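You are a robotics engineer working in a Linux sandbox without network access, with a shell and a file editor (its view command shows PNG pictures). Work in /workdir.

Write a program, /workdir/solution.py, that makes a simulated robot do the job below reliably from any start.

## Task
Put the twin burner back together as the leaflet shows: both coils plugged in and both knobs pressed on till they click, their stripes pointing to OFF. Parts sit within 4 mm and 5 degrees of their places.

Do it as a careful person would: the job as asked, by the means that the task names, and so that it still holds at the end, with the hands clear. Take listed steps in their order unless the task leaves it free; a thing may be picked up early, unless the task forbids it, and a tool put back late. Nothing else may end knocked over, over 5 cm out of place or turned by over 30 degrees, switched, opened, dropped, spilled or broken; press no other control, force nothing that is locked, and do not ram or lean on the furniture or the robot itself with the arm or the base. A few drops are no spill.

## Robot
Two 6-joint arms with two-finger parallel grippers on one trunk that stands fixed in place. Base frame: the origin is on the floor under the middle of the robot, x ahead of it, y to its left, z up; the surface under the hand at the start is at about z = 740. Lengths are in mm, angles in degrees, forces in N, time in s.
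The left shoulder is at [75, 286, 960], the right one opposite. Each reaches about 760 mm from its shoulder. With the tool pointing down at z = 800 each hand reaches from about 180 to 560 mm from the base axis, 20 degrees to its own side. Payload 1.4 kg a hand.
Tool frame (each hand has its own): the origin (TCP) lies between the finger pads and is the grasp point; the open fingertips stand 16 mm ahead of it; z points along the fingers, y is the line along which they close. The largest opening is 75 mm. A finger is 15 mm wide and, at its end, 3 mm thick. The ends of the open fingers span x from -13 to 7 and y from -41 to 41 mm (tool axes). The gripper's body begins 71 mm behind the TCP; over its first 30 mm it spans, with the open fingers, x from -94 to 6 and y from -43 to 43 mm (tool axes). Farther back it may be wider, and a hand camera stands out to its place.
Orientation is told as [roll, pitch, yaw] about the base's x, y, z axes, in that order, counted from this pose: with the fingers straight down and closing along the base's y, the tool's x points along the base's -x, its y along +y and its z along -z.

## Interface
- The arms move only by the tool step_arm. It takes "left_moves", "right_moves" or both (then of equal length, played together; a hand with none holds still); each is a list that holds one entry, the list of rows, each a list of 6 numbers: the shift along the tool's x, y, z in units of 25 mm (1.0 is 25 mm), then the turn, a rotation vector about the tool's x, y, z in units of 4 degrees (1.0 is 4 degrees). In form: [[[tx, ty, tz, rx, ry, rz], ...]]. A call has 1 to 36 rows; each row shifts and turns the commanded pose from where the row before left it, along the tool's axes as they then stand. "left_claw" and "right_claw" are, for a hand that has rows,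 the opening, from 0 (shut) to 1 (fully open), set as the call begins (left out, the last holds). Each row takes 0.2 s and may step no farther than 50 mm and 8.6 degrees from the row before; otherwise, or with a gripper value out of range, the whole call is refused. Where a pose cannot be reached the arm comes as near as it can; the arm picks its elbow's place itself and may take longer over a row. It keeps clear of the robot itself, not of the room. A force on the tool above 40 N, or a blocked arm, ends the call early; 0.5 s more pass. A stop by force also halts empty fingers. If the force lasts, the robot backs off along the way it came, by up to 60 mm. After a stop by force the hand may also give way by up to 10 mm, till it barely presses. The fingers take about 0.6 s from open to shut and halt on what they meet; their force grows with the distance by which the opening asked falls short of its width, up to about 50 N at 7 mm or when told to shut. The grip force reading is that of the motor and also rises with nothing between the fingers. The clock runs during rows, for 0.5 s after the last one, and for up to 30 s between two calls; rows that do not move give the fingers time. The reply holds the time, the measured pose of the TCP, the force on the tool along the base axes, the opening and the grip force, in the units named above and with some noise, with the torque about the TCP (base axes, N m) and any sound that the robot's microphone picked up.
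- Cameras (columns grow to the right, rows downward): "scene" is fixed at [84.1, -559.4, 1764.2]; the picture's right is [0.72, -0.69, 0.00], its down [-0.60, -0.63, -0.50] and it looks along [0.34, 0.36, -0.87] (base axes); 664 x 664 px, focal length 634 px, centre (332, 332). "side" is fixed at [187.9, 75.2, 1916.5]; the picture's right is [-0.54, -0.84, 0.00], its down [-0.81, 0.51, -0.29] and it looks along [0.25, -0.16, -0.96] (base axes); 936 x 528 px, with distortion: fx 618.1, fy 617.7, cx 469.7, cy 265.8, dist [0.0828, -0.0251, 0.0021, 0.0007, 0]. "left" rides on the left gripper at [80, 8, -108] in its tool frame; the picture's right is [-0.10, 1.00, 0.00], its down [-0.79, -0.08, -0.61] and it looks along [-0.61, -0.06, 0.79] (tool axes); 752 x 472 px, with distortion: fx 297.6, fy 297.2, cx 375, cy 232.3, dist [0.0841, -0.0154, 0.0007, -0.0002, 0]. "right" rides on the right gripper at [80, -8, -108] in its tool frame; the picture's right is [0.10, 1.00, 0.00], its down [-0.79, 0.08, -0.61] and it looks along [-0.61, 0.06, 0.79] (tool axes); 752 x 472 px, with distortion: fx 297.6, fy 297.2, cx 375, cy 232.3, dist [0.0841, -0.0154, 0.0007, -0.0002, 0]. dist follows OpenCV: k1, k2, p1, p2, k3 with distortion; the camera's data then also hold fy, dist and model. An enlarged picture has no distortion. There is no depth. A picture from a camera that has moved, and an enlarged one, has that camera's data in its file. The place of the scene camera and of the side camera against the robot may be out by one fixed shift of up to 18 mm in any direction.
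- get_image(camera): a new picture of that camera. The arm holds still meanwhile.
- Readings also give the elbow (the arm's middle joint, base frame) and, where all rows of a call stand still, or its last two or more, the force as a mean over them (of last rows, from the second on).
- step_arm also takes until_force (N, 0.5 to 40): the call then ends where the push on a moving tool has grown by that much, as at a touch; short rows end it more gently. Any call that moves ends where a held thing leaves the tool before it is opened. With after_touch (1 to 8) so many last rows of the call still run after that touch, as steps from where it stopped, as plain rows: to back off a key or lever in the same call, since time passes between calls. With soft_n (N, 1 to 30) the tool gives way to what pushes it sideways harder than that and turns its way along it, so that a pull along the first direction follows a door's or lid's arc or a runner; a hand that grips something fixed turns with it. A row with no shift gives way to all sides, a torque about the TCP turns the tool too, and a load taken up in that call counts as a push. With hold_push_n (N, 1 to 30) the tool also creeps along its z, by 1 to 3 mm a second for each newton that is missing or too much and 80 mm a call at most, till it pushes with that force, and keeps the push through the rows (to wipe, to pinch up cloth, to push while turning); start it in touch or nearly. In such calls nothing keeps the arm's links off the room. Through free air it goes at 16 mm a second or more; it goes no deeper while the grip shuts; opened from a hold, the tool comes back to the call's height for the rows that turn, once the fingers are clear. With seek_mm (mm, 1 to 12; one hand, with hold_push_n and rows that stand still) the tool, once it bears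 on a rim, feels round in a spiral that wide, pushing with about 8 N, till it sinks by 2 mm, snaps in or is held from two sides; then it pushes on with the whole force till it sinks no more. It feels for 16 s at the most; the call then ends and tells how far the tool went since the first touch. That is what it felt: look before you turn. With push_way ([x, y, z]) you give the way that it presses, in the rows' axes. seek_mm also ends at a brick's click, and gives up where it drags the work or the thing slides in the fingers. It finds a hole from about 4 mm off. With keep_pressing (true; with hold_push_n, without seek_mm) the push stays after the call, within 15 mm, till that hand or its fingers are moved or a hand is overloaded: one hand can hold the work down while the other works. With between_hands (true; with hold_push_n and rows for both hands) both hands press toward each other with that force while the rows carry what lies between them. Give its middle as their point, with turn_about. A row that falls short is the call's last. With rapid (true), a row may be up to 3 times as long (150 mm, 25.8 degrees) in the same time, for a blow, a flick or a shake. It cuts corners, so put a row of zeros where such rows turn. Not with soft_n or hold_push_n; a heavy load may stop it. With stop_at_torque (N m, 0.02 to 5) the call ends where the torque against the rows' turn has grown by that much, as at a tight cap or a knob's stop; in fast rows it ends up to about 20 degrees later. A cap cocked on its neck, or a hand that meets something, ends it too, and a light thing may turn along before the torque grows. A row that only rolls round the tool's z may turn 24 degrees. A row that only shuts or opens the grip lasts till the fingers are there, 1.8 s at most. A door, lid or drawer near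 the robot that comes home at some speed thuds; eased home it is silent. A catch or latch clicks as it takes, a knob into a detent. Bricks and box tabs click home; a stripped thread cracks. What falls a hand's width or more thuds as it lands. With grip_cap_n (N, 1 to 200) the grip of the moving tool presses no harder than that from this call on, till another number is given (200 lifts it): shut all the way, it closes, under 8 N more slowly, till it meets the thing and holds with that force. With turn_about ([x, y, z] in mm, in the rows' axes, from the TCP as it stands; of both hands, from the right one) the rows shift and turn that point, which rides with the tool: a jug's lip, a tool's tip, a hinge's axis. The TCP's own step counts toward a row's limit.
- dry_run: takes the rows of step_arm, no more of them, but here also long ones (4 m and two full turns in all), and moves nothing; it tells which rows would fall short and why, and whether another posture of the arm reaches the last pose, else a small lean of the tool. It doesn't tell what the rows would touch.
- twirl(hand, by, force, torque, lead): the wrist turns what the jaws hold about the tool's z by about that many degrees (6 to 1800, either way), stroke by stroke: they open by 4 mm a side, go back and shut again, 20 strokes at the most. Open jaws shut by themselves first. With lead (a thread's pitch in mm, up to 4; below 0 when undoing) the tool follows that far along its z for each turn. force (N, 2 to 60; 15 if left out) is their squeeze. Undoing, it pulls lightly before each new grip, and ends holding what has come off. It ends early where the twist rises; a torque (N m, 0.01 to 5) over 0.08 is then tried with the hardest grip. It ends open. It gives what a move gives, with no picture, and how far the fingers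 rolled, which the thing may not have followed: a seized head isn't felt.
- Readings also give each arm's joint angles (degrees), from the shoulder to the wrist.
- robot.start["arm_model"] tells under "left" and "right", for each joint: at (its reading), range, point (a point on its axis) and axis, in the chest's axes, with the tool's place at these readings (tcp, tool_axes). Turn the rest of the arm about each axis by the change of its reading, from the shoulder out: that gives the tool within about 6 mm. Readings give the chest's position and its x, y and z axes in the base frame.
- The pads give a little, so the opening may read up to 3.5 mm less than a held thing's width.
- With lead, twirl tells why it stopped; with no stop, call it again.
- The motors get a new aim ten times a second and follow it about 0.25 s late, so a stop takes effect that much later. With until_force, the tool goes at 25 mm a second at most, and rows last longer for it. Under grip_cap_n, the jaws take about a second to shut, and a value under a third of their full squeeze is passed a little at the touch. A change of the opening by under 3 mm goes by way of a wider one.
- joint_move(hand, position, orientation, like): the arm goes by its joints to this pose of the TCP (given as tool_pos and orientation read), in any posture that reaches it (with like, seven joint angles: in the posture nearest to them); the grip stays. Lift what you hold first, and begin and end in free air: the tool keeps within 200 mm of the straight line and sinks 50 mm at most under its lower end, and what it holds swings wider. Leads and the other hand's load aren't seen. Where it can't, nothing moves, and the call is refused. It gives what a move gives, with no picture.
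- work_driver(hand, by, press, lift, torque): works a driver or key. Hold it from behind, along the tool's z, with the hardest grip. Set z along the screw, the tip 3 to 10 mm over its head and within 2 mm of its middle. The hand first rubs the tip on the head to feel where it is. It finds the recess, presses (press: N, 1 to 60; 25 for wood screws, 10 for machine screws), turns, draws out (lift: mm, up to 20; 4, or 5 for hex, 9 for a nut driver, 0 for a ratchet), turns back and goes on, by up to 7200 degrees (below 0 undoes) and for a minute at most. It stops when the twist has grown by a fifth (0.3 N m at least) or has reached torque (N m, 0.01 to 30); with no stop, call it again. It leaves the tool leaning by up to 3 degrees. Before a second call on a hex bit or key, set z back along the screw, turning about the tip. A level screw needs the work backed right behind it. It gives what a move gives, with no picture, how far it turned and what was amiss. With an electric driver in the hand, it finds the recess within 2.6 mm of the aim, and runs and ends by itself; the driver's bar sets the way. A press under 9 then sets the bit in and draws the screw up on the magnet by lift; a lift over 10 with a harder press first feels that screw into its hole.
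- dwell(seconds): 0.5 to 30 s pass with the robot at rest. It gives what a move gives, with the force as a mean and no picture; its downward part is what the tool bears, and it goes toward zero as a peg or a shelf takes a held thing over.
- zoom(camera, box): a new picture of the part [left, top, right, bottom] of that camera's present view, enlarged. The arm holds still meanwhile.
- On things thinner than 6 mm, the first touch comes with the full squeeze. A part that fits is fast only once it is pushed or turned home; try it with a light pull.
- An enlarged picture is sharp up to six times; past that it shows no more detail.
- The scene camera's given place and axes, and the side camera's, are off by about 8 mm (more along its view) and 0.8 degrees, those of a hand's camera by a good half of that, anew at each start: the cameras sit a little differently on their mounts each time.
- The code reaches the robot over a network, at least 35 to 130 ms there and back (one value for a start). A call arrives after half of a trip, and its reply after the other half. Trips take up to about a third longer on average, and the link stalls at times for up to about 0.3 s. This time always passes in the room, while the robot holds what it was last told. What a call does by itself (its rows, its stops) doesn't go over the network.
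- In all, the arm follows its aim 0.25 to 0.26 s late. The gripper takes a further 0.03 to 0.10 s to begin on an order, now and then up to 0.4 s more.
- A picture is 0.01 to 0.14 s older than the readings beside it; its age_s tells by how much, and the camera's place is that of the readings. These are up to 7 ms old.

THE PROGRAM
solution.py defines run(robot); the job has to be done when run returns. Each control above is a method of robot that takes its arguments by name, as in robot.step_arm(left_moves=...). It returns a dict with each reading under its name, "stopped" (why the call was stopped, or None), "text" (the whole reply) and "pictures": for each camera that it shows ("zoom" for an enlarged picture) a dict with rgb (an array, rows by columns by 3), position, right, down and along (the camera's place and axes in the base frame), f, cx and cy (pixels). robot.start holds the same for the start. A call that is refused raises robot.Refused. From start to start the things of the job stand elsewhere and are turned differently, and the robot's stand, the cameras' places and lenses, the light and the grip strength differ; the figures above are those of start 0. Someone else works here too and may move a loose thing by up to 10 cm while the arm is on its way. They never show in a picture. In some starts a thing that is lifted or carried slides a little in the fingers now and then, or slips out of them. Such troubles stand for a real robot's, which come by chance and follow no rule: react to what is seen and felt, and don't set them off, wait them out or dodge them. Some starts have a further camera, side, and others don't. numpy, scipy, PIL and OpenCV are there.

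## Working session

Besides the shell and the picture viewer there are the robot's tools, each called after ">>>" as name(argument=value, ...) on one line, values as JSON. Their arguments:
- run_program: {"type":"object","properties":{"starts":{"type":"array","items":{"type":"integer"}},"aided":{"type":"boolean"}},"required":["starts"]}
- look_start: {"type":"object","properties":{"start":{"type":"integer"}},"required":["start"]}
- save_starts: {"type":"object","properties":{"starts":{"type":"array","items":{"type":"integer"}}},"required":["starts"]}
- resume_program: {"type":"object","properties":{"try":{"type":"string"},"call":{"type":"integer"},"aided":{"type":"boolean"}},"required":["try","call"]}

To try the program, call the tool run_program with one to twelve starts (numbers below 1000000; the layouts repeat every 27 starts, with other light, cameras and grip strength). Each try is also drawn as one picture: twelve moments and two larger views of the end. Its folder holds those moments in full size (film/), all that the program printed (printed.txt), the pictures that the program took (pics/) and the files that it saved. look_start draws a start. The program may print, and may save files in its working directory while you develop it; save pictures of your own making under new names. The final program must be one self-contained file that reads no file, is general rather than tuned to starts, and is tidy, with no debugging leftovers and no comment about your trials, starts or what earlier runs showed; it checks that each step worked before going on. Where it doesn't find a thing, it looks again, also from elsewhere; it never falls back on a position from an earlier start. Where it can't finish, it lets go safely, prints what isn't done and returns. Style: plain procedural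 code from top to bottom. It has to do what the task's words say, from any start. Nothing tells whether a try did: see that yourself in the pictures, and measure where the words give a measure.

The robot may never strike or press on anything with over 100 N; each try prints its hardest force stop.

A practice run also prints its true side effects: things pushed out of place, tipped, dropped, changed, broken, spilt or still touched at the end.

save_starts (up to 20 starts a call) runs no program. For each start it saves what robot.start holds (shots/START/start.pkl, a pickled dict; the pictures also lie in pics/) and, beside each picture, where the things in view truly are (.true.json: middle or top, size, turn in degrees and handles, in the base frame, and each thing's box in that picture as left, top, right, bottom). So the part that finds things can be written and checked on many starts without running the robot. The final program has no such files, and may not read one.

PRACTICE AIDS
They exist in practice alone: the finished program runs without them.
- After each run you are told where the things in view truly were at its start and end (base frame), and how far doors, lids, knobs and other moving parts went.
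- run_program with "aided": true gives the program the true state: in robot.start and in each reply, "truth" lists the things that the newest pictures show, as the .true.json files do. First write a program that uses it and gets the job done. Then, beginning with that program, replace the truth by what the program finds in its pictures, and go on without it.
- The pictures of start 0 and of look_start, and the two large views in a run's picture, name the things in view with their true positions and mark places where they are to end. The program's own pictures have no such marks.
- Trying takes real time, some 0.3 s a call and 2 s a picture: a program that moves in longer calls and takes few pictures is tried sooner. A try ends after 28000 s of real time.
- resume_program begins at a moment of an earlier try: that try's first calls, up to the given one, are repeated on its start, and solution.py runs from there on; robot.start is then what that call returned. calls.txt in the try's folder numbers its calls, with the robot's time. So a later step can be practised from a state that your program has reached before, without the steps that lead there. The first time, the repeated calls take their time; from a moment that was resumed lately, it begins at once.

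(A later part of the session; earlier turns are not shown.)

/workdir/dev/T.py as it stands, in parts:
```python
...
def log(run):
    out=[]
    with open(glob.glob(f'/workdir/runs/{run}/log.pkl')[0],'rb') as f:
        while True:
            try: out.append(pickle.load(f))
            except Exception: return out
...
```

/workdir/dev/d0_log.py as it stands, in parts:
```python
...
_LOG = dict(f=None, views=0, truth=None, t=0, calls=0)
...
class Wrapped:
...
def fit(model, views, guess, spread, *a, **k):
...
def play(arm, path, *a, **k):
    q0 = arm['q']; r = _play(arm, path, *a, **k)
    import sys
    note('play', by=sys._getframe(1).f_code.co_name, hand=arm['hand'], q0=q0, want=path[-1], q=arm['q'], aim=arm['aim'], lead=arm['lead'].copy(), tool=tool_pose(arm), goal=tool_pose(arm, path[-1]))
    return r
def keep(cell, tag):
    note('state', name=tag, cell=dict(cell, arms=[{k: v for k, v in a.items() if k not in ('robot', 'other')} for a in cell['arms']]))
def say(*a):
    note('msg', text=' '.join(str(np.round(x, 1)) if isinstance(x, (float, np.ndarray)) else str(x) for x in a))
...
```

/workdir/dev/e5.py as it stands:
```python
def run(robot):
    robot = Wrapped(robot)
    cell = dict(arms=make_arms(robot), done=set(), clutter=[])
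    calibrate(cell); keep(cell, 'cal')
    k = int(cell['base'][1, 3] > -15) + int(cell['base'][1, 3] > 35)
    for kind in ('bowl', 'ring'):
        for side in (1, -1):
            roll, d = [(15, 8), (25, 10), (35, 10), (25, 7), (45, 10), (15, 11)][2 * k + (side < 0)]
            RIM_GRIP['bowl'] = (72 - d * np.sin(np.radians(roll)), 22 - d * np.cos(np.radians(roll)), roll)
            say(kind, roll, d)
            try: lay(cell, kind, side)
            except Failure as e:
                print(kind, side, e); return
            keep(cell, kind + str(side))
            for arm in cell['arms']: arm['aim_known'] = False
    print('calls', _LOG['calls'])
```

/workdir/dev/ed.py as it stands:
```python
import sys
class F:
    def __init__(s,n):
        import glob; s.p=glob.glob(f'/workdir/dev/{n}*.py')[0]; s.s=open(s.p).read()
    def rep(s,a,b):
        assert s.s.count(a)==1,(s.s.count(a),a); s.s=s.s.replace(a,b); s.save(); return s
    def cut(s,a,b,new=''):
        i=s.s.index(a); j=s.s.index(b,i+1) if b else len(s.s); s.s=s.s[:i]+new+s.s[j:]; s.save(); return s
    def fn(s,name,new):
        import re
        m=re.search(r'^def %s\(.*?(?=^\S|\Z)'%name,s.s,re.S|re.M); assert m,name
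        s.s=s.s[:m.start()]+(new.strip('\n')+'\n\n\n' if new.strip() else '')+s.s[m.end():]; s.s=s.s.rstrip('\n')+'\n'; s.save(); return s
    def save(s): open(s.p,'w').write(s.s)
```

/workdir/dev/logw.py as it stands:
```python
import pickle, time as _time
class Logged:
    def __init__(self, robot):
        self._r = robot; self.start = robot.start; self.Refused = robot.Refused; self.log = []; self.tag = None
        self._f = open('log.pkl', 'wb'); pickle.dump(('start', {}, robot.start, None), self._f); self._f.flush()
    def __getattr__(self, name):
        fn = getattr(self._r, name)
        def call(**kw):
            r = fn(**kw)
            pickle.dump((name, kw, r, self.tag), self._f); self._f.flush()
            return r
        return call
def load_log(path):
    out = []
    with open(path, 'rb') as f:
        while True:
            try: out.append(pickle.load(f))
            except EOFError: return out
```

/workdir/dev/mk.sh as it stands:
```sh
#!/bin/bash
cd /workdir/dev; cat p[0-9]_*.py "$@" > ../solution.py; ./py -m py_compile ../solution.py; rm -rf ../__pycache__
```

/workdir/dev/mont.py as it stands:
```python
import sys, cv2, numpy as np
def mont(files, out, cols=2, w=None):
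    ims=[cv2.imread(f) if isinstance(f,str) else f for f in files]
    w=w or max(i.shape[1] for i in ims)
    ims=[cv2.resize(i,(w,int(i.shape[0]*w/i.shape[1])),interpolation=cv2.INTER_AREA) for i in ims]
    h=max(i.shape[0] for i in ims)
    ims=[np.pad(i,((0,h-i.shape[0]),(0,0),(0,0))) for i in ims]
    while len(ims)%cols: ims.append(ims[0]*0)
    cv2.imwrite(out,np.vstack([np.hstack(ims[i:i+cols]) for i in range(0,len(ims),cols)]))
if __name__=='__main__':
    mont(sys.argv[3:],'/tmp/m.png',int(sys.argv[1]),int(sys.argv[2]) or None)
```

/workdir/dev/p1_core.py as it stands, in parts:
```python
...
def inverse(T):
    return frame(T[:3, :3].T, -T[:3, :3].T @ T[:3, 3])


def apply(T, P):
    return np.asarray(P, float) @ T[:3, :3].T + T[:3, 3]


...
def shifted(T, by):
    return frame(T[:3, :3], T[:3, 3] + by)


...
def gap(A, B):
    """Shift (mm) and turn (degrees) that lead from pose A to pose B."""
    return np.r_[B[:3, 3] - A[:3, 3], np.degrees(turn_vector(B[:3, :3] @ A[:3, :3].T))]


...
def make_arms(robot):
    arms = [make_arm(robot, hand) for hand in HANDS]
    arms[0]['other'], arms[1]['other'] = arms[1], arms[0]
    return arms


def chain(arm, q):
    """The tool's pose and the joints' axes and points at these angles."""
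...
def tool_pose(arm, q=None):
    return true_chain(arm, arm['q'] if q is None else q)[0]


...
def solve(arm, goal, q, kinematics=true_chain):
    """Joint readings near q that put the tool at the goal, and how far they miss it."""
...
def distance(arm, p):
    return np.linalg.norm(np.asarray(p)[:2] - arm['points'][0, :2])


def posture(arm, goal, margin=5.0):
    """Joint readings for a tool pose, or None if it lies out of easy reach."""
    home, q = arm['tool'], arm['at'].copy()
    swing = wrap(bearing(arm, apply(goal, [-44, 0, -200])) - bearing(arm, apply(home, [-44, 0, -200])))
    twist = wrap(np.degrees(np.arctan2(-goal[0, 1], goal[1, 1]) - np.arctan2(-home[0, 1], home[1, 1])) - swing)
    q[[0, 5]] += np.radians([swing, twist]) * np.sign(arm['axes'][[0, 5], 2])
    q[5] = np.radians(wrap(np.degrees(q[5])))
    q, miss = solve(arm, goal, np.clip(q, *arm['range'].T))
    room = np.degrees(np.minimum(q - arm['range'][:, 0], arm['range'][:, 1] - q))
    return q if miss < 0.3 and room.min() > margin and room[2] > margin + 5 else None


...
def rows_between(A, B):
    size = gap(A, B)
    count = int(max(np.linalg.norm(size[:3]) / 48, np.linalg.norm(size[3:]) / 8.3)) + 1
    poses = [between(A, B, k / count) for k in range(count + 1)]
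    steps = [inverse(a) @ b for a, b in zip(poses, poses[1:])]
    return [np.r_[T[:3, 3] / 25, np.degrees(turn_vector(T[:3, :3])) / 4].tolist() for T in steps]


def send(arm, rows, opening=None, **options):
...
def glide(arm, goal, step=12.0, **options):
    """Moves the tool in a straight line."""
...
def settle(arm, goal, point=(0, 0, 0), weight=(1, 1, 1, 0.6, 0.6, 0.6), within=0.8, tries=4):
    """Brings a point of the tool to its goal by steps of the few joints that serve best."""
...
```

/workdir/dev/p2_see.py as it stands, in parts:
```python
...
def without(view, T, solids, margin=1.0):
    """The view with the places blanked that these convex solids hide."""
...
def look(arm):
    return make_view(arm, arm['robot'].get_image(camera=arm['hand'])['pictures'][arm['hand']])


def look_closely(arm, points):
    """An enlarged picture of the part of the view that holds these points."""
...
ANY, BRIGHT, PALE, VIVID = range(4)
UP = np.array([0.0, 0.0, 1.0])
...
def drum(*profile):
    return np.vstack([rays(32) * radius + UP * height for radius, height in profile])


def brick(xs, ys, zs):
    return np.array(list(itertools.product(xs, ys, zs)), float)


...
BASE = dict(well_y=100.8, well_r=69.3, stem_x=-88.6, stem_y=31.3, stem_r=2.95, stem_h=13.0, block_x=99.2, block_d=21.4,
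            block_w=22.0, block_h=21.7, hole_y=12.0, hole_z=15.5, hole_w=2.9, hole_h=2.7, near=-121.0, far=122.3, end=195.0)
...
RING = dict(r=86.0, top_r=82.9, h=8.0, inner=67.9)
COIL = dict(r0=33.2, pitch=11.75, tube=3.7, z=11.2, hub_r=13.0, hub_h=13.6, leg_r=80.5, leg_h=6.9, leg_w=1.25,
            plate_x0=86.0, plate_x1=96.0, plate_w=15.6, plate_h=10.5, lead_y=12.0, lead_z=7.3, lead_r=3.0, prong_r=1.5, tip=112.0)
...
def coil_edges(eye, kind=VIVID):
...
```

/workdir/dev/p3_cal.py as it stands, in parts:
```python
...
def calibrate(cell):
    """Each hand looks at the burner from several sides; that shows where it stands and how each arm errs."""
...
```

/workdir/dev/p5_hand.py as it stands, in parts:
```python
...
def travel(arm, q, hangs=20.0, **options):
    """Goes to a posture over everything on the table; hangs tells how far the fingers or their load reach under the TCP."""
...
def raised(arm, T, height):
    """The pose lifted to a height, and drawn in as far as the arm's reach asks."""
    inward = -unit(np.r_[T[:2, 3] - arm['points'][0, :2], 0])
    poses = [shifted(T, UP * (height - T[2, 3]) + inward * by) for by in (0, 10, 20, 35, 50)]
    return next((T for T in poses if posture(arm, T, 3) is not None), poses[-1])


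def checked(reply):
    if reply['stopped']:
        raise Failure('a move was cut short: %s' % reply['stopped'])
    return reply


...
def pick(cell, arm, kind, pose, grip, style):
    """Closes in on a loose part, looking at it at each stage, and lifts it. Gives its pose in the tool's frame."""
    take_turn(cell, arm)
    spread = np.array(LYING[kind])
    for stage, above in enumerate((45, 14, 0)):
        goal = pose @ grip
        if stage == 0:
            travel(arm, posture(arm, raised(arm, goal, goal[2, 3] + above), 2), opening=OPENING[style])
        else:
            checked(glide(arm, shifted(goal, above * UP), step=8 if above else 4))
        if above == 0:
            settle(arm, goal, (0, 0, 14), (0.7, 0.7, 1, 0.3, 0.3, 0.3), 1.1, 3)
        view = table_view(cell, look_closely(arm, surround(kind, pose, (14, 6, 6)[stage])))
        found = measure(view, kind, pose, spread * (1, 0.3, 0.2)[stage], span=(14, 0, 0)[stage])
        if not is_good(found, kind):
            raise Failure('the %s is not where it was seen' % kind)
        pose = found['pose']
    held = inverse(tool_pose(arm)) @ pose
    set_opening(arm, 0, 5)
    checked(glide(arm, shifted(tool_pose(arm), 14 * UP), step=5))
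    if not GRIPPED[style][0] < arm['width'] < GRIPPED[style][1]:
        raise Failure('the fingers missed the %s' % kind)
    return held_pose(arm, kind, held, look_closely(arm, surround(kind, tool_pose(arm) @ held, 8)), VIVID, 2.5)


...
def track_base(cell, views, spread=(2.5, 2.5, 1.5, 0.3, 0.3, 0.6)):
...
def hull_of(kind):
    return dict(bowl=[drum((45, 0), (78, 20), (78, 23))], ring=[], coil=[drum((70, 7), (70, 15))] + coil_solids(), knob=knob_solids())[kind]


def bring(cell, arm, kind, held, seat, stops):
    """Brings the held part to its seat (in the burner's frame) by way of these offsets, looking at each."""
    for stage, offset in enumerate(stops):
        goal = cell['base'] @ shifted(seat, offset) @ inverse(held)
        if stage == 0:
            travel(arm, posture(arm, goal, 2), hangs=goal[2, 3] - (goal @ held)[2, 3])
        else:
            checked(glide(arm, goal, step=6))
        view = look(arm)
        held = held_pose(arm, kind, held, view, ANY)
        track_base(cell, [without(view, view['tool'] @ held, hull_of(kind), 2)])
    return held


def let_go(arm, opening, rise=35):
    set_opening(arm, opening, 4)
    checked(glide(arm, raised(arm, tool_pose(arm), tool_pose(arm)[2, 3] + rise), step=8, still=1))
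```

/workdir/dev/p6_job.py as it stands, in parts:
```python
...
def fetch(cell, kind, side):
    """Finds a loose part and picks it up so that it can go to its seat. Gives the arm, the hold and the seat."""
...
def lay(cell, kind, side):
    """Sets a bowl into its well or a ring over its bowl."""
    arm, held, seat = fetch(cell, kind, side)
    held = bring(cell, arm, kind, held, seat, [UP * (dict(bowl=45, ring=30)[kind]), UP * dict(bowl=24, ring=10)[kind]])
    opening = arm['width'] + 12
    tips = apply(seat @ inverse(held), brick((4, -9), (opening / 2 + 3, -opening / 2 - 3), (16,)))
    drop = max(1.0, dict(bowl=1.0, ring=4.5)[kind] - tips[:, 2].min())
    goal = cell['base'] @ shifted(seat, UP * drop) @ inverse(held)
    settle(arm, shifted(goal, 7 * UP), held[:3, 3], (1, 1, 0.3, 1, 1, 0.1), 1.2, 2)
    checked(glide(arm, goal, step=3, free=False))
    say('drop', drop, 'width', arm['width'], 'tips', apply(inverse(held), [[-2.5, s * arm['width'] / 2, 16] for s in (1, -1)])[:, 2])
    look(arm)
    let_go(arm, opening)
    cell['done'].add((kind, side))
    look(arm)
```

```bash
cd /workdir; dev/py - <<'E'
from T import *
X=[];Y=[]
for run in ('008_start4','008_start9','009_start9','009_start0'):
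    L=log(run); arms={a['hand']:a for a in [d for t,d in L if t=='state'][0]['cell']['arms']}; last=None; X=[];Y=[]
    for t,d in L:
        if t=='call': last=d
        if t=='play' and last['call']<56+100*('008' in run) and not last['reply']['stopped']:
            h=d['hand']; r=last['reply']; T,ax,P=chain(arms[h],d['q']); J=np.vstack([np.cross(ax,T[:3,3]-P).T/1000,ax.T])
            if h+'_mean force' in r: X.append(d['aim']-d['q']); Y.append(J.T@np.r_[r[h+'_mean force'],r[h+'_moment']])
    X=np.array(X);Y=np.array(Y); k=(X*Y).sum(0)/(X*X).sum(0); print(run,len(X),k,'rms',np.sqrt(((Y-X*k)**2).mean(0)),np.sqrt((Y**2).mean(0)))
E
```

```text
008_start4 54 [-50.72   8.37 -85.6    5.93  -3.76  -5.79] rms [0.25 1.32 1.67 2.   0.17 0.2 ] [0.44 1.34 2.4  2.   0.18 0.21]
008_start9 36 [-51.77  -8.9   -9.05   5.28  -9.84  -9.45] rms [0.31 1.28 2.06 1.42 0.15 0.18] [0.47 1.33 2.13 1.44 0.22 0.23]
009_start9 19 [-29.32   5.21 -98.49  11.81  -8.11  -8.83] rms [0.37 1.36 1.42 1.91 0.18 0.27] [0.41 1.37 2.68 1.93 0.23 0.31]
009_start0 22 [ -65.96  -11.42 -113.6     7.43   -5.25  -10.83] rms [0.46 1.58 1.16 1.86 0.23 0.25] [0.94 1.62 2.6  1.87 0.27 0.3 ]
```

```bash
cd /workdir; dev/py - <<'E'
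from T import *
for run in ('008_start4',):
    L=log(run); arms={a['hand']:a for a in [d for t,d in L if t=='state'][0]['cell']['arms']}; last=None; n=0
    for t,d in L:
        if t=='call': last=d
        if t=='play' and 28<last['call']<100:
            h=d['hand']; r=last['reply']; T,ax,P=chain(arms[h],d['q']); J=np.vstack([np.cross(ax,T[:3,3]-P).T/1000,ax.T]); n+=1
            if h+'_mean force' in r and n%2: print(np.degrees(d['aim']-d['q']).round(1),(J.T@np.r_[r[h+'_ft_force'],r[h+'_moment']]).round(2),r[h+'_ft_force'],r[h+'_moment'],(np.linalg.solve(J.T,-np.array([80,80,80,10,10,10])*(d['aim']-d['q']))).round(1))
E
```

```text
[ 0.6  1.1 -1.1  1.1 -0.9  0.8] [-0.41  0.7   2.52  1.42  0.42 -0.15] [-8.0, -1.8, -4.3] [0.13, -0.08, -0.06] [-13.1  -3.1  -6.6   0.9  -2.7   0.1]
[-0.4  0.9  1.  -1.2 -0.7  1. ] [ 0.32 -0.86 -0.83 -0.01 -0.01 -0.03] [1.4, 0.5, 3.1] [-0.06, 0.18, -0.06] [ 2.5  1.6  5.7 -0.4  0.6 -0.2]
[ 0.7  1.2  0.7 -1.1  1.1  0.6] [-0.41 -0.98 -0.71  0.1   0.24 -0.15] [-0.9, 1.6, 3.6] [-0.16, 0.01, -0.06] [-2.3  2.1  6.2 -0.5 -0.6  0. ]
[ 0.4  1.1  0.1 -0.5 -1.3  0.5] [-0.12 -0.53 -0.29  0.21  0.23 -0.07] [0.2, 0.5, 2.2] [0.16, 0.1, -0.05] [-3.8  2.6  3.  -0.3 -1.  -0. ]
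[ 0.6  1.7  0.8 -1.8  1.8 -0.7] [-0.27 -1.69 -0.84  0.47 -0.24  0.07] [-0.1, 0.6, 6.2] [-0.28, 0.21, 0.09] [-1.3  2.2  7.4 -0.7 -0.3  0.2]
[ 0.5  1.6  1.2 -2.6  2.9  1.3] [-0.85 -1.39 -0.77  0.38 -0.03 -0.26] [1.0, 2.9, 5.2] [-0.47, 0.34, -0.13] [ 2.8  1.9  8.5 -0.7  0.8 -0.1]
[-0.4  0.8  1.3 -1.5 -0.8 -1.1] [ 0.34 -0.89 -0.7   0.13 -0.18  0.15] [0.6, 1.7, 3.6] [-0.11, 0.13, -0.08] [ 5.2  3.2  6.  -0.7  1.2 -0.1]
[ 0.3 -1.8 -1.2  1.   0.2 -0.6] [-0.18  1.52  1.16 -0.13  0.01  0.08] [-1.1, -0.6, -5.8] [0.05, -0.1, -0.08] [-0.2 -1.1 -9.2  0.1  0.3 -0.1]
[-0.5  1.8  1.3 -1.6  0.9 -0.9] [ 0.29 -1.18 -0.07  0.86  0.02  0.07] [-1.7, -0.6, 4.1] [-0.34, 0.03, -0.08] [ 2.7  5.7  7.4 -1.1  0.7 -0. ]
[-0.5  2.   1.5 -1.1 -0.7 -1.2] [ 0.7  -1.5  -0.06  1.07 -0.03  0.07] [-2.8, -0.5, 5.1] [-0.41, -0.05, -0.06] [ 2.5  5.5  7.8 -1.2  0.4 -0.1]
[-0.3  1.6 -0.7 -1.3 -0.9 -1. ] [0.11 2.15 4.01 4.06 0.09 0.  ] [-15.2, 5.4, 2.2] [-0.08, 0.15, -0.07] [-33.2  12.7   1.4  -3.   -7.7  -0.3]
[-0.5  1.1  0.1 -1.6  0.9  0.6] [ 0.28  2.61  4.41  4.26 -0.1  -0.19] [-16.2, 5.8, 2.1] [0.1, 0.04, 0.1] [-7.2  3.7  3.2 -0.6 -1.7  0.1]
[-0.4  1.3 -0.7  1.   0.8  1. ] [ 0.47  1.78  3.39  3.38 -0.18 -0.14] [-13.2, 5.3, 2.2] [0.04, -0.13, 0.09] [-32.4  12.1   0.8  -2.7  -7.9  -0. ]
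```

```bash
cd /workdir; dev/py - <<'E'
from ed import F
f=F('p1')
f.rep("""    home, q = arm['tool'], arm['at'].copy()
""","""    home, q, wrist = arm['tool'], arm['at'].copy(), apply(goal, [-44, 0, -150])
    if np.hypot(distance(arm, wrist), wrist[2] - arm['points'][1, 2]) > 630:
        return None
""")
f=F('p5')
f.rep("""    checked(glide(arm, shifted(tool_pose(arm), 14 * UP), step=5))
""","""    checked(glide(arm, raised(arm, tool_pose(arm), tool_pose(arm)[2, 3] + (35 if kind == 'bowl' else 14)), step=5))
""")
f.rep("""travel(arm, posture(arm, goal, 2), hangs=goal[2, 3] - (goal @ held)[2, 3])""","""travel(arm, posture(arm, goal, 2), hangs=hanging(arm, kind, held))""")
f.rep("def bring(cell","""def hanging(arm, kind, held):
    \"\"\"How far the held part reaches under the TCP; a bowl may yet swing down.\"\"\"
    T = tool_pose(arm)
    solid = np.vstack(hull_of(kind) or [drum((RING['r'], 0))])
    return T[2, 3] - apply(T @ held, solid)[:, 2].min() + (12 if kind == 'bowl' else 0)


def bring(cell""")
f=F('p6')
f.rep("[UP * (dict(bowl=45, ring=30)[kind]), UP * dict(bowl=24, ring=10)[kind]]","[UP * (dict(bowl=50, ring=30)[kind]), UP * dict(bowl=22, ring=10)[kind]]")
f.rep("drop = max(1.0, dict(bowl=1.0, ring=4.5)[kind] - tips[:, 2].min())","drop = max(1.0, dict(bowl=2.0, ring=4.5)[kind] - tips[:, 2].min())")
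f.s+='''

def line_up(cell, arm, held, side):
    """Looks closely at the prongs and their block; gives the hold anew."""
    tool = tool_pose(arm)
    wide = look(arm)
    close = look_closely(arm, apply(cell['base'], brick((70, 125), side * BASE['well_y'] + np.array([-35, 35]), (0, 25))))
    found = fit(lambda eye: coil_edges(eye, ANY), [wide, close], tool @ held, (1, 1, 1, 1, 1, 1), (6, 4, 3, 2), (40, 0, 10))
    if found['share'] > 0.4:
        held = inverse(tool) @ found['pose']
    track_base(cell, [without(view, tool @ held, hull_of('coil') + [brick((96, 112), (-14, 14), (5.5, 9))], 0.5) for view in (wide, close)])
    return held


def plug(cell, side):
    arm, held, seat = fetch(cell, 'coil', side)
    held = bring(cell, arm, 'coil', held, seat, [[-24, 0, 30], [-22, 0, 6]])
    tip = np.array([COIL['tip'], 0, COIL['lead_z']])
    for short, above in ((20, 2.0), (17, 0.5), (15, 0.2)):
        goal = cell['base'] @ shifted(seat, [-short, 0, above]) @ inverse(held)
        checked(glide(arm, goal, step=2))
        settle(arm, goal, apply(held, tip), (0.3, 1, 1, 0.3, 0.8, 0.5), 0.7, 5)
        held = line_up(cell, arm, held, side)
        say('off', gap(seat, inverse(cell['base']) @ tool_pose(arm) @ held), 'tip', apply(inverse(cell['base'] @ seat) @ tool_pose(arm) @ held, tip) - tip)
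    checked(glide(arm, cell['base'] @ shifted(seat, [-10, 0, 0]) @ inverse(held), step=2, free=False))
    for k in range(24):
        off = gap(seat, inverse(cell['base']) @ tool_pose(arm) @ held)
        say('push', off, 'trail', np.degrees(arm['aim'] - arm['q']), np.array(arm['reply'][arm['hand'] + '_mean force']))
        if k % 6 == 5:
            held = line_up(cell, arm, held, side)
        goal = cell['base'] @ shifted(seat, [min(off[0] + 5, 5), 0, 0]) @ inverse(held)
        aim = arm['aim'] + 0.8 * (solve(arm, goal, arm['q'])[0] - arm['q'])
        rows = rows_between(chain(arm, arm['aim'])[0], chain(arm, aim)[0])
        arm['aim'] = aim
        reply = send(arm, rows + [[0.0] * 6] * 2)
        if reply['stopped'] or 'click' in reply['text']:
            say(reply['text'][-300:])
            break
    play(arm, [arm['q'] + 0.002 * np.sign(arm['q'] - arm['aim'])], free=False)
    line_up(cell, arm, held, side)
    let_go(arm, 40)
    cell['done'].add(('coil', side))
    look(arm)
'''
f.save()
open('/workdir/dev/e5.py','w').write('''def run(robot):
    robot = Wrapped(robot)
    cell = dict(arms=make_arms(robot), done=set(), clutter=[])
    calibrate(cell); keep(cell, 'cal')
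    for kind in ('bowl', 'ring', 'coil'):
        for side in (1, -1):
            try: lay(cell, kind, side) if kind != 'coil' else plug(cell, side)
            except Failure as e:
                print(kind, side, e); return
            keep(cell, kind + str(side))
    print('calls', _LOG['calls'])
''')
E
dev/mk.sh d0_log.py e5.py
```

```text
(no output)
```

>>> run_program(starts=[0,4,9], aided=true)

```text
start 0: the program ran to its end; ended at 175 s after 102 calls; force stops 0; side effects: none; picture: runs/010_start0/film.png
truly, at the start (base frame, mm): twin burner base middle [357.0, -40.0, 775.0], turned -90.0 degrees; drip bowl middle [255.0, 327.0, 759.0], turned 157.0 degrees; trim ring middle [550.0, 320.0, 752.0], turned -114.0 degrees; drip bowl middle [266.0, -470.0, 759.0], turned -107.0 degrees; trim ring middle [577.0, -479.0, 750.0], turned 78.0 degrees; heating coil middle [596.0, 87.0, 755.0], turned -90.0 degrees; heat knob middle [556.0, -43.0, 759.0], turned -2.0 degrees; heating coil middle [596.0, -167.0, 755.0], turned -90.0 degrees; heat knob middle [645.0, -40.0, 759.0], turned -55.0 degrees; green cutting board middle [420.0, -405.0, 744.0], turned -89.0 degrees; red cutting board middle [420.0, 313.0, 744.0], turned -90.0 degrees; grater crank middle [506.0, -645.0, 752.0], turned 162.0 degrees; yellow cutting board middle [600.0, -40.0, 744.0], turned -90.0 degrees
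truly, at the end (base frame, mm): twin burner base middle [357.0, -40.0, 775.0], turned -90.0 degrees; drip bowl middle [355.0, 61.0, 789.0], turned 112.0 degrees; trim ring middle [534.0, 317.0, 752.0], turned -110.0 degrees; drip bowl middle [356.0, -141.0, 789.0], turned -49.0 degrees; trim ring middle [577.0, -479.0, 750.0], turned 78.0 degrees; heating coil middle [596.0, 87.0, 755.0], turned -90.0 degrees; heat knob middle [556.0, -43.0, 759.0], turned -2.0 degrees; heating coil middle [596.0, -167.0, 755.0], turned -90.0 degrees; heat knob middle [645.0, -40.0, 759.0], turned -55.0 degrees; red cutting board middle [417.0, 314.0, 744.0], turned -90.0 degrees; green cutting board middle [420.0, -405.0, 744.0], turned -89.0 degrees; yellow cutting board middle [600.0, -40.0, 744.0], turned -90.0 degrees; twin burner leaflet middle [859.0, 38.0, 873.0], turned -87.0 degrees; grater crank middle [506.0, -645.0, 752.0], turned 162.0 degrees; grater housing middle [620.0, -660.0, 816.0], turned -90.0 degrees
ring 1 a move was cut short: stopped in row 2 (left hand): the held thing left the tool; the commanded pose is now the measured one

start 4: the program ran to its end; ended at 332 s after 229 calls; force stops 0; side effects: burner coil1 is still touched; picture: runs/010_start4/film.png
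truly, at the start (base frame, mm): twin burner base middle [357.0, 60.0, 775.0], turned -90.0 degrees; drip bowl middle [272.0, 490.0, 759.0], turned 90.0 degrees; trim ring middle [528.0, 485.0, 752.0], turned -13.0 degrees; drip bowl middle [322.0, -316.0, 759.0], turned -95.0 degrees; trim ring middle [536.0, -381.0, 752.0], turned -30.0 degrees; heating coil middle [596.0, 187.0, 755.0], turned -90.0 degrees; heat knob middle [538.0, 58.0, 759.0], turned 145.0 degrees; heating coil middle [596.0, -67.0, 755.0], turned -90.0 degrees; heat knob middle [671.0, -205.0, 751.0], turned -77.0 degrees; green cutting board middle [416.0, -295.0, 744.0], turned -94.0 degrees; red cutting board middle [414.0, 413.0, 744.0], turned -90.0 degrees; yellow cutting board middle [600.0, 60.0, 744.0], turned -90.0 degrees
truly, at the end (base frame, mm): twin burner base middle [357.0, 60.0, 775.0], turned -90.0 degrees; drip bowl middle [356.0, 161.0, 789.0], turned 33.0 degrees; trim ring middle [358.0, 161.0, 802.0], turned -26.0 degrees; drip bowl middle [356.0, -39.0, 789.0], turned -80.0 degrees; trim ring middle [358.0, -41.0, 804.0], turned -29.0 degrees; heating coil middle [372.0, 160.0, 814.0], turned -90.0 degrees; heat knob middle [538.0, 58.0, 759.0], turned 145.0 degrees; heating coil middle [596.0, -67.0, 755.0], turned -90.0 degrees; heat knob middle [671.0, -205.0, 751.0], turned -77.0 degrees; yellow cutting board middle [600.0, 60.0, 744.0], turned -90.0 degrees; red cutting board middle [414.0, 413.0, 744.0], turned -90.0 degrees; twin burner leaflet middle [822.0, 14.0, 873.0], turned -89.0 degrees; green cutting board middle [416.0, -295.0, 744.0], turned -94.0 degrees
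coil -1 the coil is not where it was seen

start 9: the program ran to its end; ended at 167 s after 98 calls; force stops 0; side effects: none; picture: runs/010_start9/film.png
truly, at the start (base frame, mm): twin burner base middle [357.0, 10.0, 775.0], turned -90.0 degrees; drip bowl middle [300.0, 347.0, 759.0], turned -66.0 degrees; trim ring middle [543.0, 369.0, 752.0], turned -56.0 degrees; drip bowl middle [302.0, -396.0, 759.0], turned 68.0 degrees; trim ring middle [519.0, -429.0, 752.0], turned -175.0 degrees; heating coil middle [596.0, 137.0, 755.0], turned -90.0 degrees; heat knob middle [603.0, 22.0, 759.0], turned -153.0 degrees; heating coil middle [596.0, -117.0, 755.0], turned -90.0 degrees; heat knob middle [688.0, 7.0, 759.0], turned -93.0 degrees; red cutting board middle [427.0, 356.0, 744.0], turned -91.0 degrees; green cutting board middle [412.0, -351.0, 744.0], turned -97.0 degrees; yellow cutting board middle [600.0, 10.0, 744.0], turned -90.0 degrees
truly, at the end (base frame, mm): twin burner base middle [357.0, 10.0, 775.0], turned -90.0 degrees; drip bowl middle [356.0, 111.0, 789.0], turned -97.0 degrees; trim ring middle [543.0, 369.0, 752.0], turned -56.0 degrees; drip bowl middle [356.0, -90.0, 789.0], turned 111.0 degrees; trim ring middle [519.0, -429.0, 752.0], turned -175.0 degrees; heating coil middle [596.0, 137.0, 755.0], turned -90.0 degrees; heat knob middle [603.0, 22.0, 759.0], turned -153.0 degrees; heating coil middle [596.0, -117.0, 755.0], turned -90.0 degrees; heat knob middle [688.0, 7.0, 759.0], turned -93.0 degrees; red cutting board middle [427.0, 356.0, 744.0], turned -91.0 degrees; green cutting board middle [412.0, -351.0, 744.0], turned -97.0 degrees; yellow cutting board middle [600.0, 10.0, 744.0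], turned -90.0 degrees; grater crank middle [506.0, -595.0, 752.0], turned 162.0 degrees; grater housing middle [620.0, -610.0, 816.0], turned -90.0 degrees
ring 1 the ring is not where it was seen
```

```bash
cd /workdir; dev/py dev/tl.py 010_start4 150 | grep -v "view\|genexpr" | cut -c1-190
```

```text
151 246 play glide l [568.5 201.9 765.7] err [-1.1  0.7  0.4  0.1  0.1 -0.1]
153     {'left_claw': 0.0} w 25.3 F [1.67, 0.41, 4.5]  []
154 250 play glide l [563.  202.  770.7] err [-5.4  0.9 -8.9  0.2  1.4  0.1]
156 252 play glide l [563.7 202.3 846.5] err [ 0.8  0.3 -7.9  0.1  0.2 -0.1]
157 254 play swing l [323.8 169.6 860.8] err [-0.9  1.1  4.1  0.1 -0.  -0.2]
158     fit track_base 0.95 118 [360.6  68.6 798.2] yaw 1.5 tilt 0.3 d [-0.1 -1.1  0.1  0.1 -0.   0.3]
159 257 play glide l [323.7 167.7 830.2] err [-3.1  0.5 -2.3  0.3  0.6 -0.1]
160     fit track_base 0.96 162 [360.8  67.8 797.8] yaw 1.5 tilt 0.3 d [ 0.2 -0.9 -0.4  0.1  0.  -0. ]
161 259 play glide l [327.1 168.5 827. ] err [-2.   2.  -0.8  0.1  0.5  0.1]
162 260 play settle l [327.2 168.6 827. ] err [-2.9  1.3 -0.3  0.2  0.7  0.3]
163 261 play settle l [327.3 168.3 827. ] err [-2.9  1.  -0.3  0.4  0.7  0.2]
164 263 play settle l [327.6 168.6 827. ] err [-2.7  1.8 -0.3  0.3  0.6 -0.1]
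165 264 play settle l [330.7 166.8 827.1] err [ 0.3 -0.4 -0.2  0.1 -0.  -0.3]
166 265 play settle l [330.8 166.8 826.8] err [ 0.1  0.3 -0.2  0.1 -0.1 -0.4]
168     fit line_up 0.79 223 [340.5 168.  807.4] yaw 1.3 tilt 0.1 d [ 0.6 -0.1 -0.2 -0.2  0.5  0.1]
168     fit track_base 0.91 179 [362.3  69.5 797.6] yaw 1.8 tilt 0.4 d [ 1.5  1.7 -0.2  0.  -0.   0.4]
168 MSG off [-18.6  -1.5   1.   -0.3   0.2  -0.5] tip [-18.5  -2.6   0.7]
169 267 play glide l [331.6 167.1 827. ] err [-0.6 -1.1  0.8 -0.3  0.1 -0.2]
170 268 play settle l [331.6 167.2 826.9] err [ 0.7 -1.3 -0.  -0.3 -0.  -0.1]
171 270 play settle l [332.  167.6 827.1] err [ 0.4  1.2  0.1  0.5  0.  -0.3]
172 271 play settle l [332.6 167.8 826.9] err [ 0.6 -0.1 -0.2  0.   0.  -0.1]
174     fit line_up 0.76 216 [342.5 169.3 807.5] yaw 1.9 tilt 0.4 d [ 0.1  0.   0.  -0.1  0.1  0.1]
174     fit track_base 0.87 174 [362.1  69.9 797.6] yaw 1.7 tilt 0.4 d [-0.2  0.4 -0.1  0.1  0.  -0.1]
174 MSG off [-16.6  -0.7   1.   -0.    0.3   0.2] tip [-16.6  -0.4   0.5]
175 273 play glide l [333.1 167.9 826.6] err [-1.  -0.7  0.5 -0.   0.2 -0. ]
176 274 play settle l [333.4 167.8 826.7] err [ 0.3  0.3  0.1  0.1  0.  -0.3]
178     fit line_up 0.76 215 [343.  169.3 807.1] yaw 1.9 tilt 0.3 d [-0.3 -0.  -0.1  0.   0.   0. ]
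178     fit track_base 0.86 173 [362.6  69.8 797.4] yaw 1.9 tilt 0.4 d [ 0.5 -0.1 -0.2 -0.1 -0.   0.2]
178 MSG off [-16.3  -0.7   1.   -0.    0.2  -0. ] tip [-16.2  -0.7   0.6]
179 276 play glide l [342.3 167.5 827. ] err [ 2.7 -1.2  1.3 -0.  -0.2 -0.1]
179 MSG push [-7.3 -1.3  1.4 -0.  -0.2 -0.1] trail [-0.6  0.9 -1.  -3.3  1.  -0.8] [-8.4  2.7  1.8]
180 MSG push [-3.  -0.2  1.  -0.1 -0.5 -0.2] trail [-0.6  1.4 -1.5 -2.7  0.9 -0.6] [-8.2  1.9  2.2]
181 MSG push [-1.1  0.2  1.2  0.1  0.2 -0.1] trail [-0.7  1.7 -1.6 -3.3  0.9 -0.6] [-11.7   3.8   3.9]
182 MSG push [-0.9  0.3  1.2  0.1  0.4 -0.1] trail [-0.9  2.2 -2.  -3.8  1.  -0.8] [-12.6   3.6   5.4]
183 MSG push [-0.8  0.4  1.   0.1  0.9 -0.1] trail [-1.   2.4 -1.9 -4.8  1.2 -0.9] [-13.2   3.    6.9]
184 MSG push [-0.4  0.4  0.9  0.2  1.1 -0. ] trail [-1.1  2.4 -1.6 -6.1  1.3 -1.1] [-13.7   2.8   7.8]
186     fit line_up 0.76 219 [358.7 170.7 807.3] yaw 1.8 tilt 0.6 d [-0.  -0.2  0.2  0.1 -0.8 -0.1]
186     fit track_base 0.92 147 [362.9  70.2 797.1] yaw 1.8 tilt 0.5 d [ 0.3  0.4 -0.3  0.1 -0.1 -0.1]
187 MSG push [-0.9 -0.   1.1  0.2  0.9  0.1] trail [-1.3  2.6 -1.5 -7.3  1.5 -1.4] [-15.    2.4  10.2]
188 MSG push [-0.7  0.1  1.1  0.1  1.  -0.1] trail [-1.4  2.7 -1.4 -8.3  1.8 -1.5] [-14.6   0.3  11.1]
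189 MSG push [-0.6 -0.1  1.2  0.1  1.  -0.1] trail [-1.6  2.9 -1.2 -9.4  2.1 -1.7] [-15.    1.4  12.4]
190 MSG push [-0.5 -0.1  1.1 -0.1  1.1 -0.2] trail [ -1.6   3.1  -1.1 -10.5   2.7  -1.7] [-15.4   0.9  14. ]
191 MSG push [-0.3  0.   1.  -0.1  1.1 -0.2] trail [ -1.6   3.2  -1.  -11.5   3.2  -1.6] [-16.7   1.   14.7]
192 MSG push [-0.1  0.1  0.6 -0.1  1.1 -0.2] trail [ -1.6   3.3  -0.9 -12.5   3.7  -1.6] [-17.8   1.3  16.8]
194     fit line_up 0.79 227 [359.7 171.2 806.8] yaw 1.7 tilt 0.6 d [ 0.   0.2  0.2  0.3 -1.   0.1]
194     fit track_base 0.93 150 [364.1  70.6 796.6] yaw 1.8 tilt 0.6 d [ 1.2  0.4 -0.5  0.1 -0.1  0.1]
195 MSG push [-0.9 -0.   1.  -0.1  0.6 -0.3] trail [ -1.7   3.8  -1.3 -13.    4.   -1.6] [-19.2   1.5  17.3]
196 MSG push [-0.8  0.   1.  -0.1  0.8 -0.4] trail [ -1.8   4.1  -1.5 -13.8   4.4  -1.4] [-20.1   2.   18.3]
197 MSG push [-0.6  0.2  0.9  0.   0.9 -0.4] trail [ -1.9   4.3  -1.5 -14.7   4.8  -1.3] [-20.9   2.3  20.1]
198 MSG push [-0.5  0.3  0.8  0.   0.9 -0.4] trail [ -2.    4.6  -1.6 -15.5   5.1  -1.2] [-20.7   1.7  21.1]
199 MSG push [-0.4  0.3  0.7  0.   1.  -0.4] trail [ -2.    4.7  -1.5 -16.4   5.5  -1. ] [-20.2   1.6  22. ]
200 MSG push [-0.2  0.4  0.6  0.   1.1 -0.4] trail [ -2.    4.8  -1.4 -17.5   6.   -0.8] [-22.7   1.9  23.8]
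202     fit line_up 0.83 238 [360.8 171.6 806.3] yaw 1.8 tilt 0.7 d [ 0.3 -0.1  0.   0.2 -1.   0.3]
202     fit track_base 0.94 152 [365.6  70.9 796. ] yaw 2.0 tilt 0.7 d [ 1.5  0.3 -0.6  0.1 -0.1  0.2]
203 MSG push [-0.7  0.3  1.   0.1  0.4 -0.2] trail [ -2.2   5.3  -1.9 -17.9   6.1  -0.9] [-23.5   1.9  25.4]
204 MSG push [-0.5  0.4  0.8 -0.   1.1 -0.3] trail [ -2.2   5.4  -1.7 -19.1   6.6  -0.7] [-24.4   1.3  25.9]
205 MSG push [-0.4  0.3  0.7  0.1  1.2 -0.3] trail [ -2.2   5.4  -1.4 -20.3   7.   -0.6] [-23.8   1.5  27. ]
206 MSG push [-0.3 -0.   0.8  0.1  1.2 -0.3] trail [ -2.3   5.4  -1.2 -21.5   7.4  -0.6] [-22.5   0.9  28. ]
207 MSG push [-0.1  0.1  0.7  0.1  1.2 -0.3] trail [ -2.4   5.4  -0.9 -22.6   7.8  -0.5] [-21.8  -0.3  29.4]
208 MSG push [ 0.1  0.2  0.7  0.1  1.2 -0.2] trail [ -2.4   5.4  -0.7 -23.8   8.1  -0.5] [-21.2  -0.9  30.2]
210     fit line_up 0.79 231 [361.9 171.9 806.2] yaw 1.9 tilt 0.8 d [-0.1  0.2  0.3  0.2 -1.2  0.1]
210     fit track_base 0.96 154 [366.9  71.3 795.8] yaw 2.1 tilt 0.9 d [ 1.3  0.4 -0.2  0.  -0.2  0.1]
212 310 play plug l [349.9 168.5 827.4] err [-2.7 -1.8  3.1 -0.4  0.4 -0.4]
214     fit line_up 0.81 237 [357.6 169.4 808.6] yaw 1.5 tilt 0.3 d [-0.6 -0.1  0.7  0.  -0.2  0.1]
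214     fit track_base 0.56 88 [366.6  70.7 796.1] yaw 1.6 tilt 0.5 d [-0.3 -0.6  0.3 -0.3  0.2 -0.5]
215     {'left_claw': 0.5333333333333333} w 40.3 F [4.5, -2.17, -3.39]  []
216 314 play glide l [357.6 163.9 872.5] err [ 7.4 -3.6  8.4 -1.  -2.1 -0. ]
217 STATE coil1 [366.56  70.67 796.09] 1.6351335502073026
218 316 play swing l [293.1 403.7 962. ] err [ 3.1  3.7  2.   1.2 -1.4  0.2]
219     {'right_claw': 0.0} w 0.1 F [-12.26, -6.44, -4.82]  []
219 320 play swing r [ 476.7 -103.1  956.6] err [-1.7  0.3  0.2 -0.5  0.7  0.1]
223     {'right_claw': 0.56} w 42.3 F [-5.9, -5.0, 0.7]  []
223 326 play swing r [557.2 -62.1 857.9] err [ 1.1  1.3  4.4 -0.1 -0.4  0.7]
224     {'right_claw': 0.56} w 42.3 F [-9.06, -4.86, 1.18]  []
224 328 play glide r [567.7 -60.3 815.6] err [ 2.6 -1.3  3.9 -0.1 -0.4 -0.3]
226 330 play glide r [578.3 -55.6 784.9] err [-0.1 -0.1  3.1 -0.1  0.  -0.1]
228 332 play glide r [579.2 -54.9 764.4] err [ 0.3 -0.1 -1.  -0.1 -0.1  0. ]
```

```bash
cd /workdir; dev/py dev/tl.py 010_start0 86 | cut -c1-150; echo; dev/py dev/tl.py 010_start9 86 | cut -c1-150
```

```text
86   view 33 l f298
87   view 34 l f749
87     fit <genexpr> 0.74 104 [537.  324.7 750.4] yaw 0.0 tilt 1.1 d [-0.5 -0.3  2.4  0.8  0.7 -0. ]
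87     fit <genexpr> 0.74 105 [535.2 325.  751.9] yaw 0.0 tilt 0.7 d [ 1.7 -0.2 -4.4  0.6  0.4  0. ]
87     fit <genexpr> 0.74 105 [537.1 324.7 750.2] yaw 0.0 tilt 1.0 d [-4.8  3.1 10.2  0.8  0.6 -0. ]
88     {'left_claw': 0.48} w 35.9 F [-17.7, 2.7, -2.3]  []
88 158 play swing l [518.7 247.5 853.8] err [-4.2 -1.9  0.3  0.5  0.4 -0.2]
89     {'left_claw': 0.48} w 35.9 F [-14.71, 0.7, -0.63]  []
89 160 play glide l [536.2 248.  821.3] err [ 3.4 -0.3  5.6  0.1 -1.1 -0. ]
90   view 35 l f541
90     fit <genexpr> 0.91 106 [544.3 323.3 748.7] yaw 0.0 tilt 0.6 d [ 7.2  1.4 -5.  -0.2  0.1  0. ]
91 162 play glide l [542.4 247.1 786.9] err [ 0.4  0.4  5.1  0.3 -0.3 -0.1]
92   view 36 l f486
92     fit <genexpr> 0.59 61 [547.3 321.7 749.1] yaw 0.0 tilt 0.7 d [ 3.  -1.6  0.4  0.4 -0.4 -0. ]
93 165 play glide l [530.  245.5 746.3] err [-14.8   0.5 -21.4   0.4   4.2  -0.2]
94 166 play settle l [530.8 246.4 767.1] err [-12.5   1.4  -1.1   0.4   3.    0.1]
95 167 play settle l [538.7 245.1 757.4] err [ -5.6   0.2 -10.8   0.2   1.5  -0. ]
96 168 play settle l [536.7 245.6 764.4] err [-7.7  0.9 -3.4  0.2  1.4  0.2]
97   view 37 l f424
97     fit <genexpr> 0.87 74 [542.5 320.5 749.3] yaw 0.0 tilt 0.9 d [-4.8 -1.1  0.2 -0.   0.4  0. ]
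98     {'left_claw': 0.0} w 15.7 F [-10.24, 1.53, 0.02]  []
99 172 play glide l [531.8 246.1 772.8] err [  2.4  -0.3 -12.4  -0.    0.4  -0.1]
100   view 38 l f428
100     fit <genexpr> 0.81 61 [536.2 321.9 757.6] yaw -0.1 tilt 0.9 d [-1.7  0.8 -0.4  0.3  0.1  0. ]
101 174 play glide l [524.1 247.  860.1] err [ 2.2 -0.2  9.6 -0.1 -1.2 -0. ]
102     {} w 0.0 F [13.6, -2.0, 0.1] stopped in row 2 (left hand): the held thing left the tool; the comman []
102 175 play swing l [518.8 246.2 850.4] err [191.8 255.3   4.7   0.9   0.8  14.4]

86     {'left_claw': 0.0} w 0.0 F [-9.42, -0.91, -3.51]  []
86 154 play swing l [460.4 353.6 963.1] err [-4.2 -2.5  1.1  0.2  0.4 -0.3]
87   view 33 l f298
88   view 34 l f825
88     fit <genexpr> 0.73 98 [554.  349.  755.3] yaw 0.0 tilt 0.6 d [ 0.2 -0.2 -1.8  0.6  0.   0. ]
88     fit <genexpr> 0.73 97 [556.3 348.8 753.3] yaw 0.0 tilt 0.9 d [-1.8  0.   4.7  0.9  0.1 -0. ]
88     fit <genexpr> 0.46 61 [560.6 347.2 745.2] yaw 0.0 tilt 1.6 d [-2.3  1.9  5.  -0.5 -1.5  0. ]
89     {'left_claw': 0.48} w 36.3 F [-16.7, 0.5, -2.0]  []
89 157 play swing l [521.8 274.  857. ] err [ 0.1 -2.1  3.5  0.2 -0.4  0.2]
90     {'left_claw': 0.48} w 36.3 F [-1.69, -1.05, 2.48]  []
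90 158 play glide l [536.  275.3 829.6] err [ 4.2 -0.2 10.6 -0.1 -1.8 -0.1]
91   view 35 l f565
91     fit <genexpr> 0.92 109 [562.8 347.7 751.2] yaw -0.0 tilt 0.2 d [ 8.1 -0.3 -4.9 -0.5  0.1  0. ]
92 161 play glide l [542.5 274.4 792.4] err [ 1.9  0.   7.8  0.3 -0.3 -0. ]
93   view 36 l f502
93     fit <genexpr> 0.95 104 [565.3 347.  750.7] yaw -0.0 tilt 0.2 d [ 2.5 -0.7 -0.5 -0.1  0.   0. ]
94 164 play glide l [536.3 275.  765.2] err [-6.8  1.3 -5.   0.5  1.9 -0. ]
95 165 play settle l [537.2 274.8 763.5] err [-5.4  1.  -6.9  0.3  1.8  0.3]
96 166 play settle l [540.4 274.3 764.2] err [-2.6  0.4 -6.   0.   0.9 -0.3]
97 167 play settle l [545.3 273.6 766.7] err [ 2.1 -0.2 -3.5 -0.1 -0.4  0.1]
98   view 37 l f449
98     fit <genexpr> 0.10 10 [565.9 347.4 750.4] yaw -0.0 tilt 0.2 d [ 0.7  0.4 -0.3 -0.1  0.   0. ]
```

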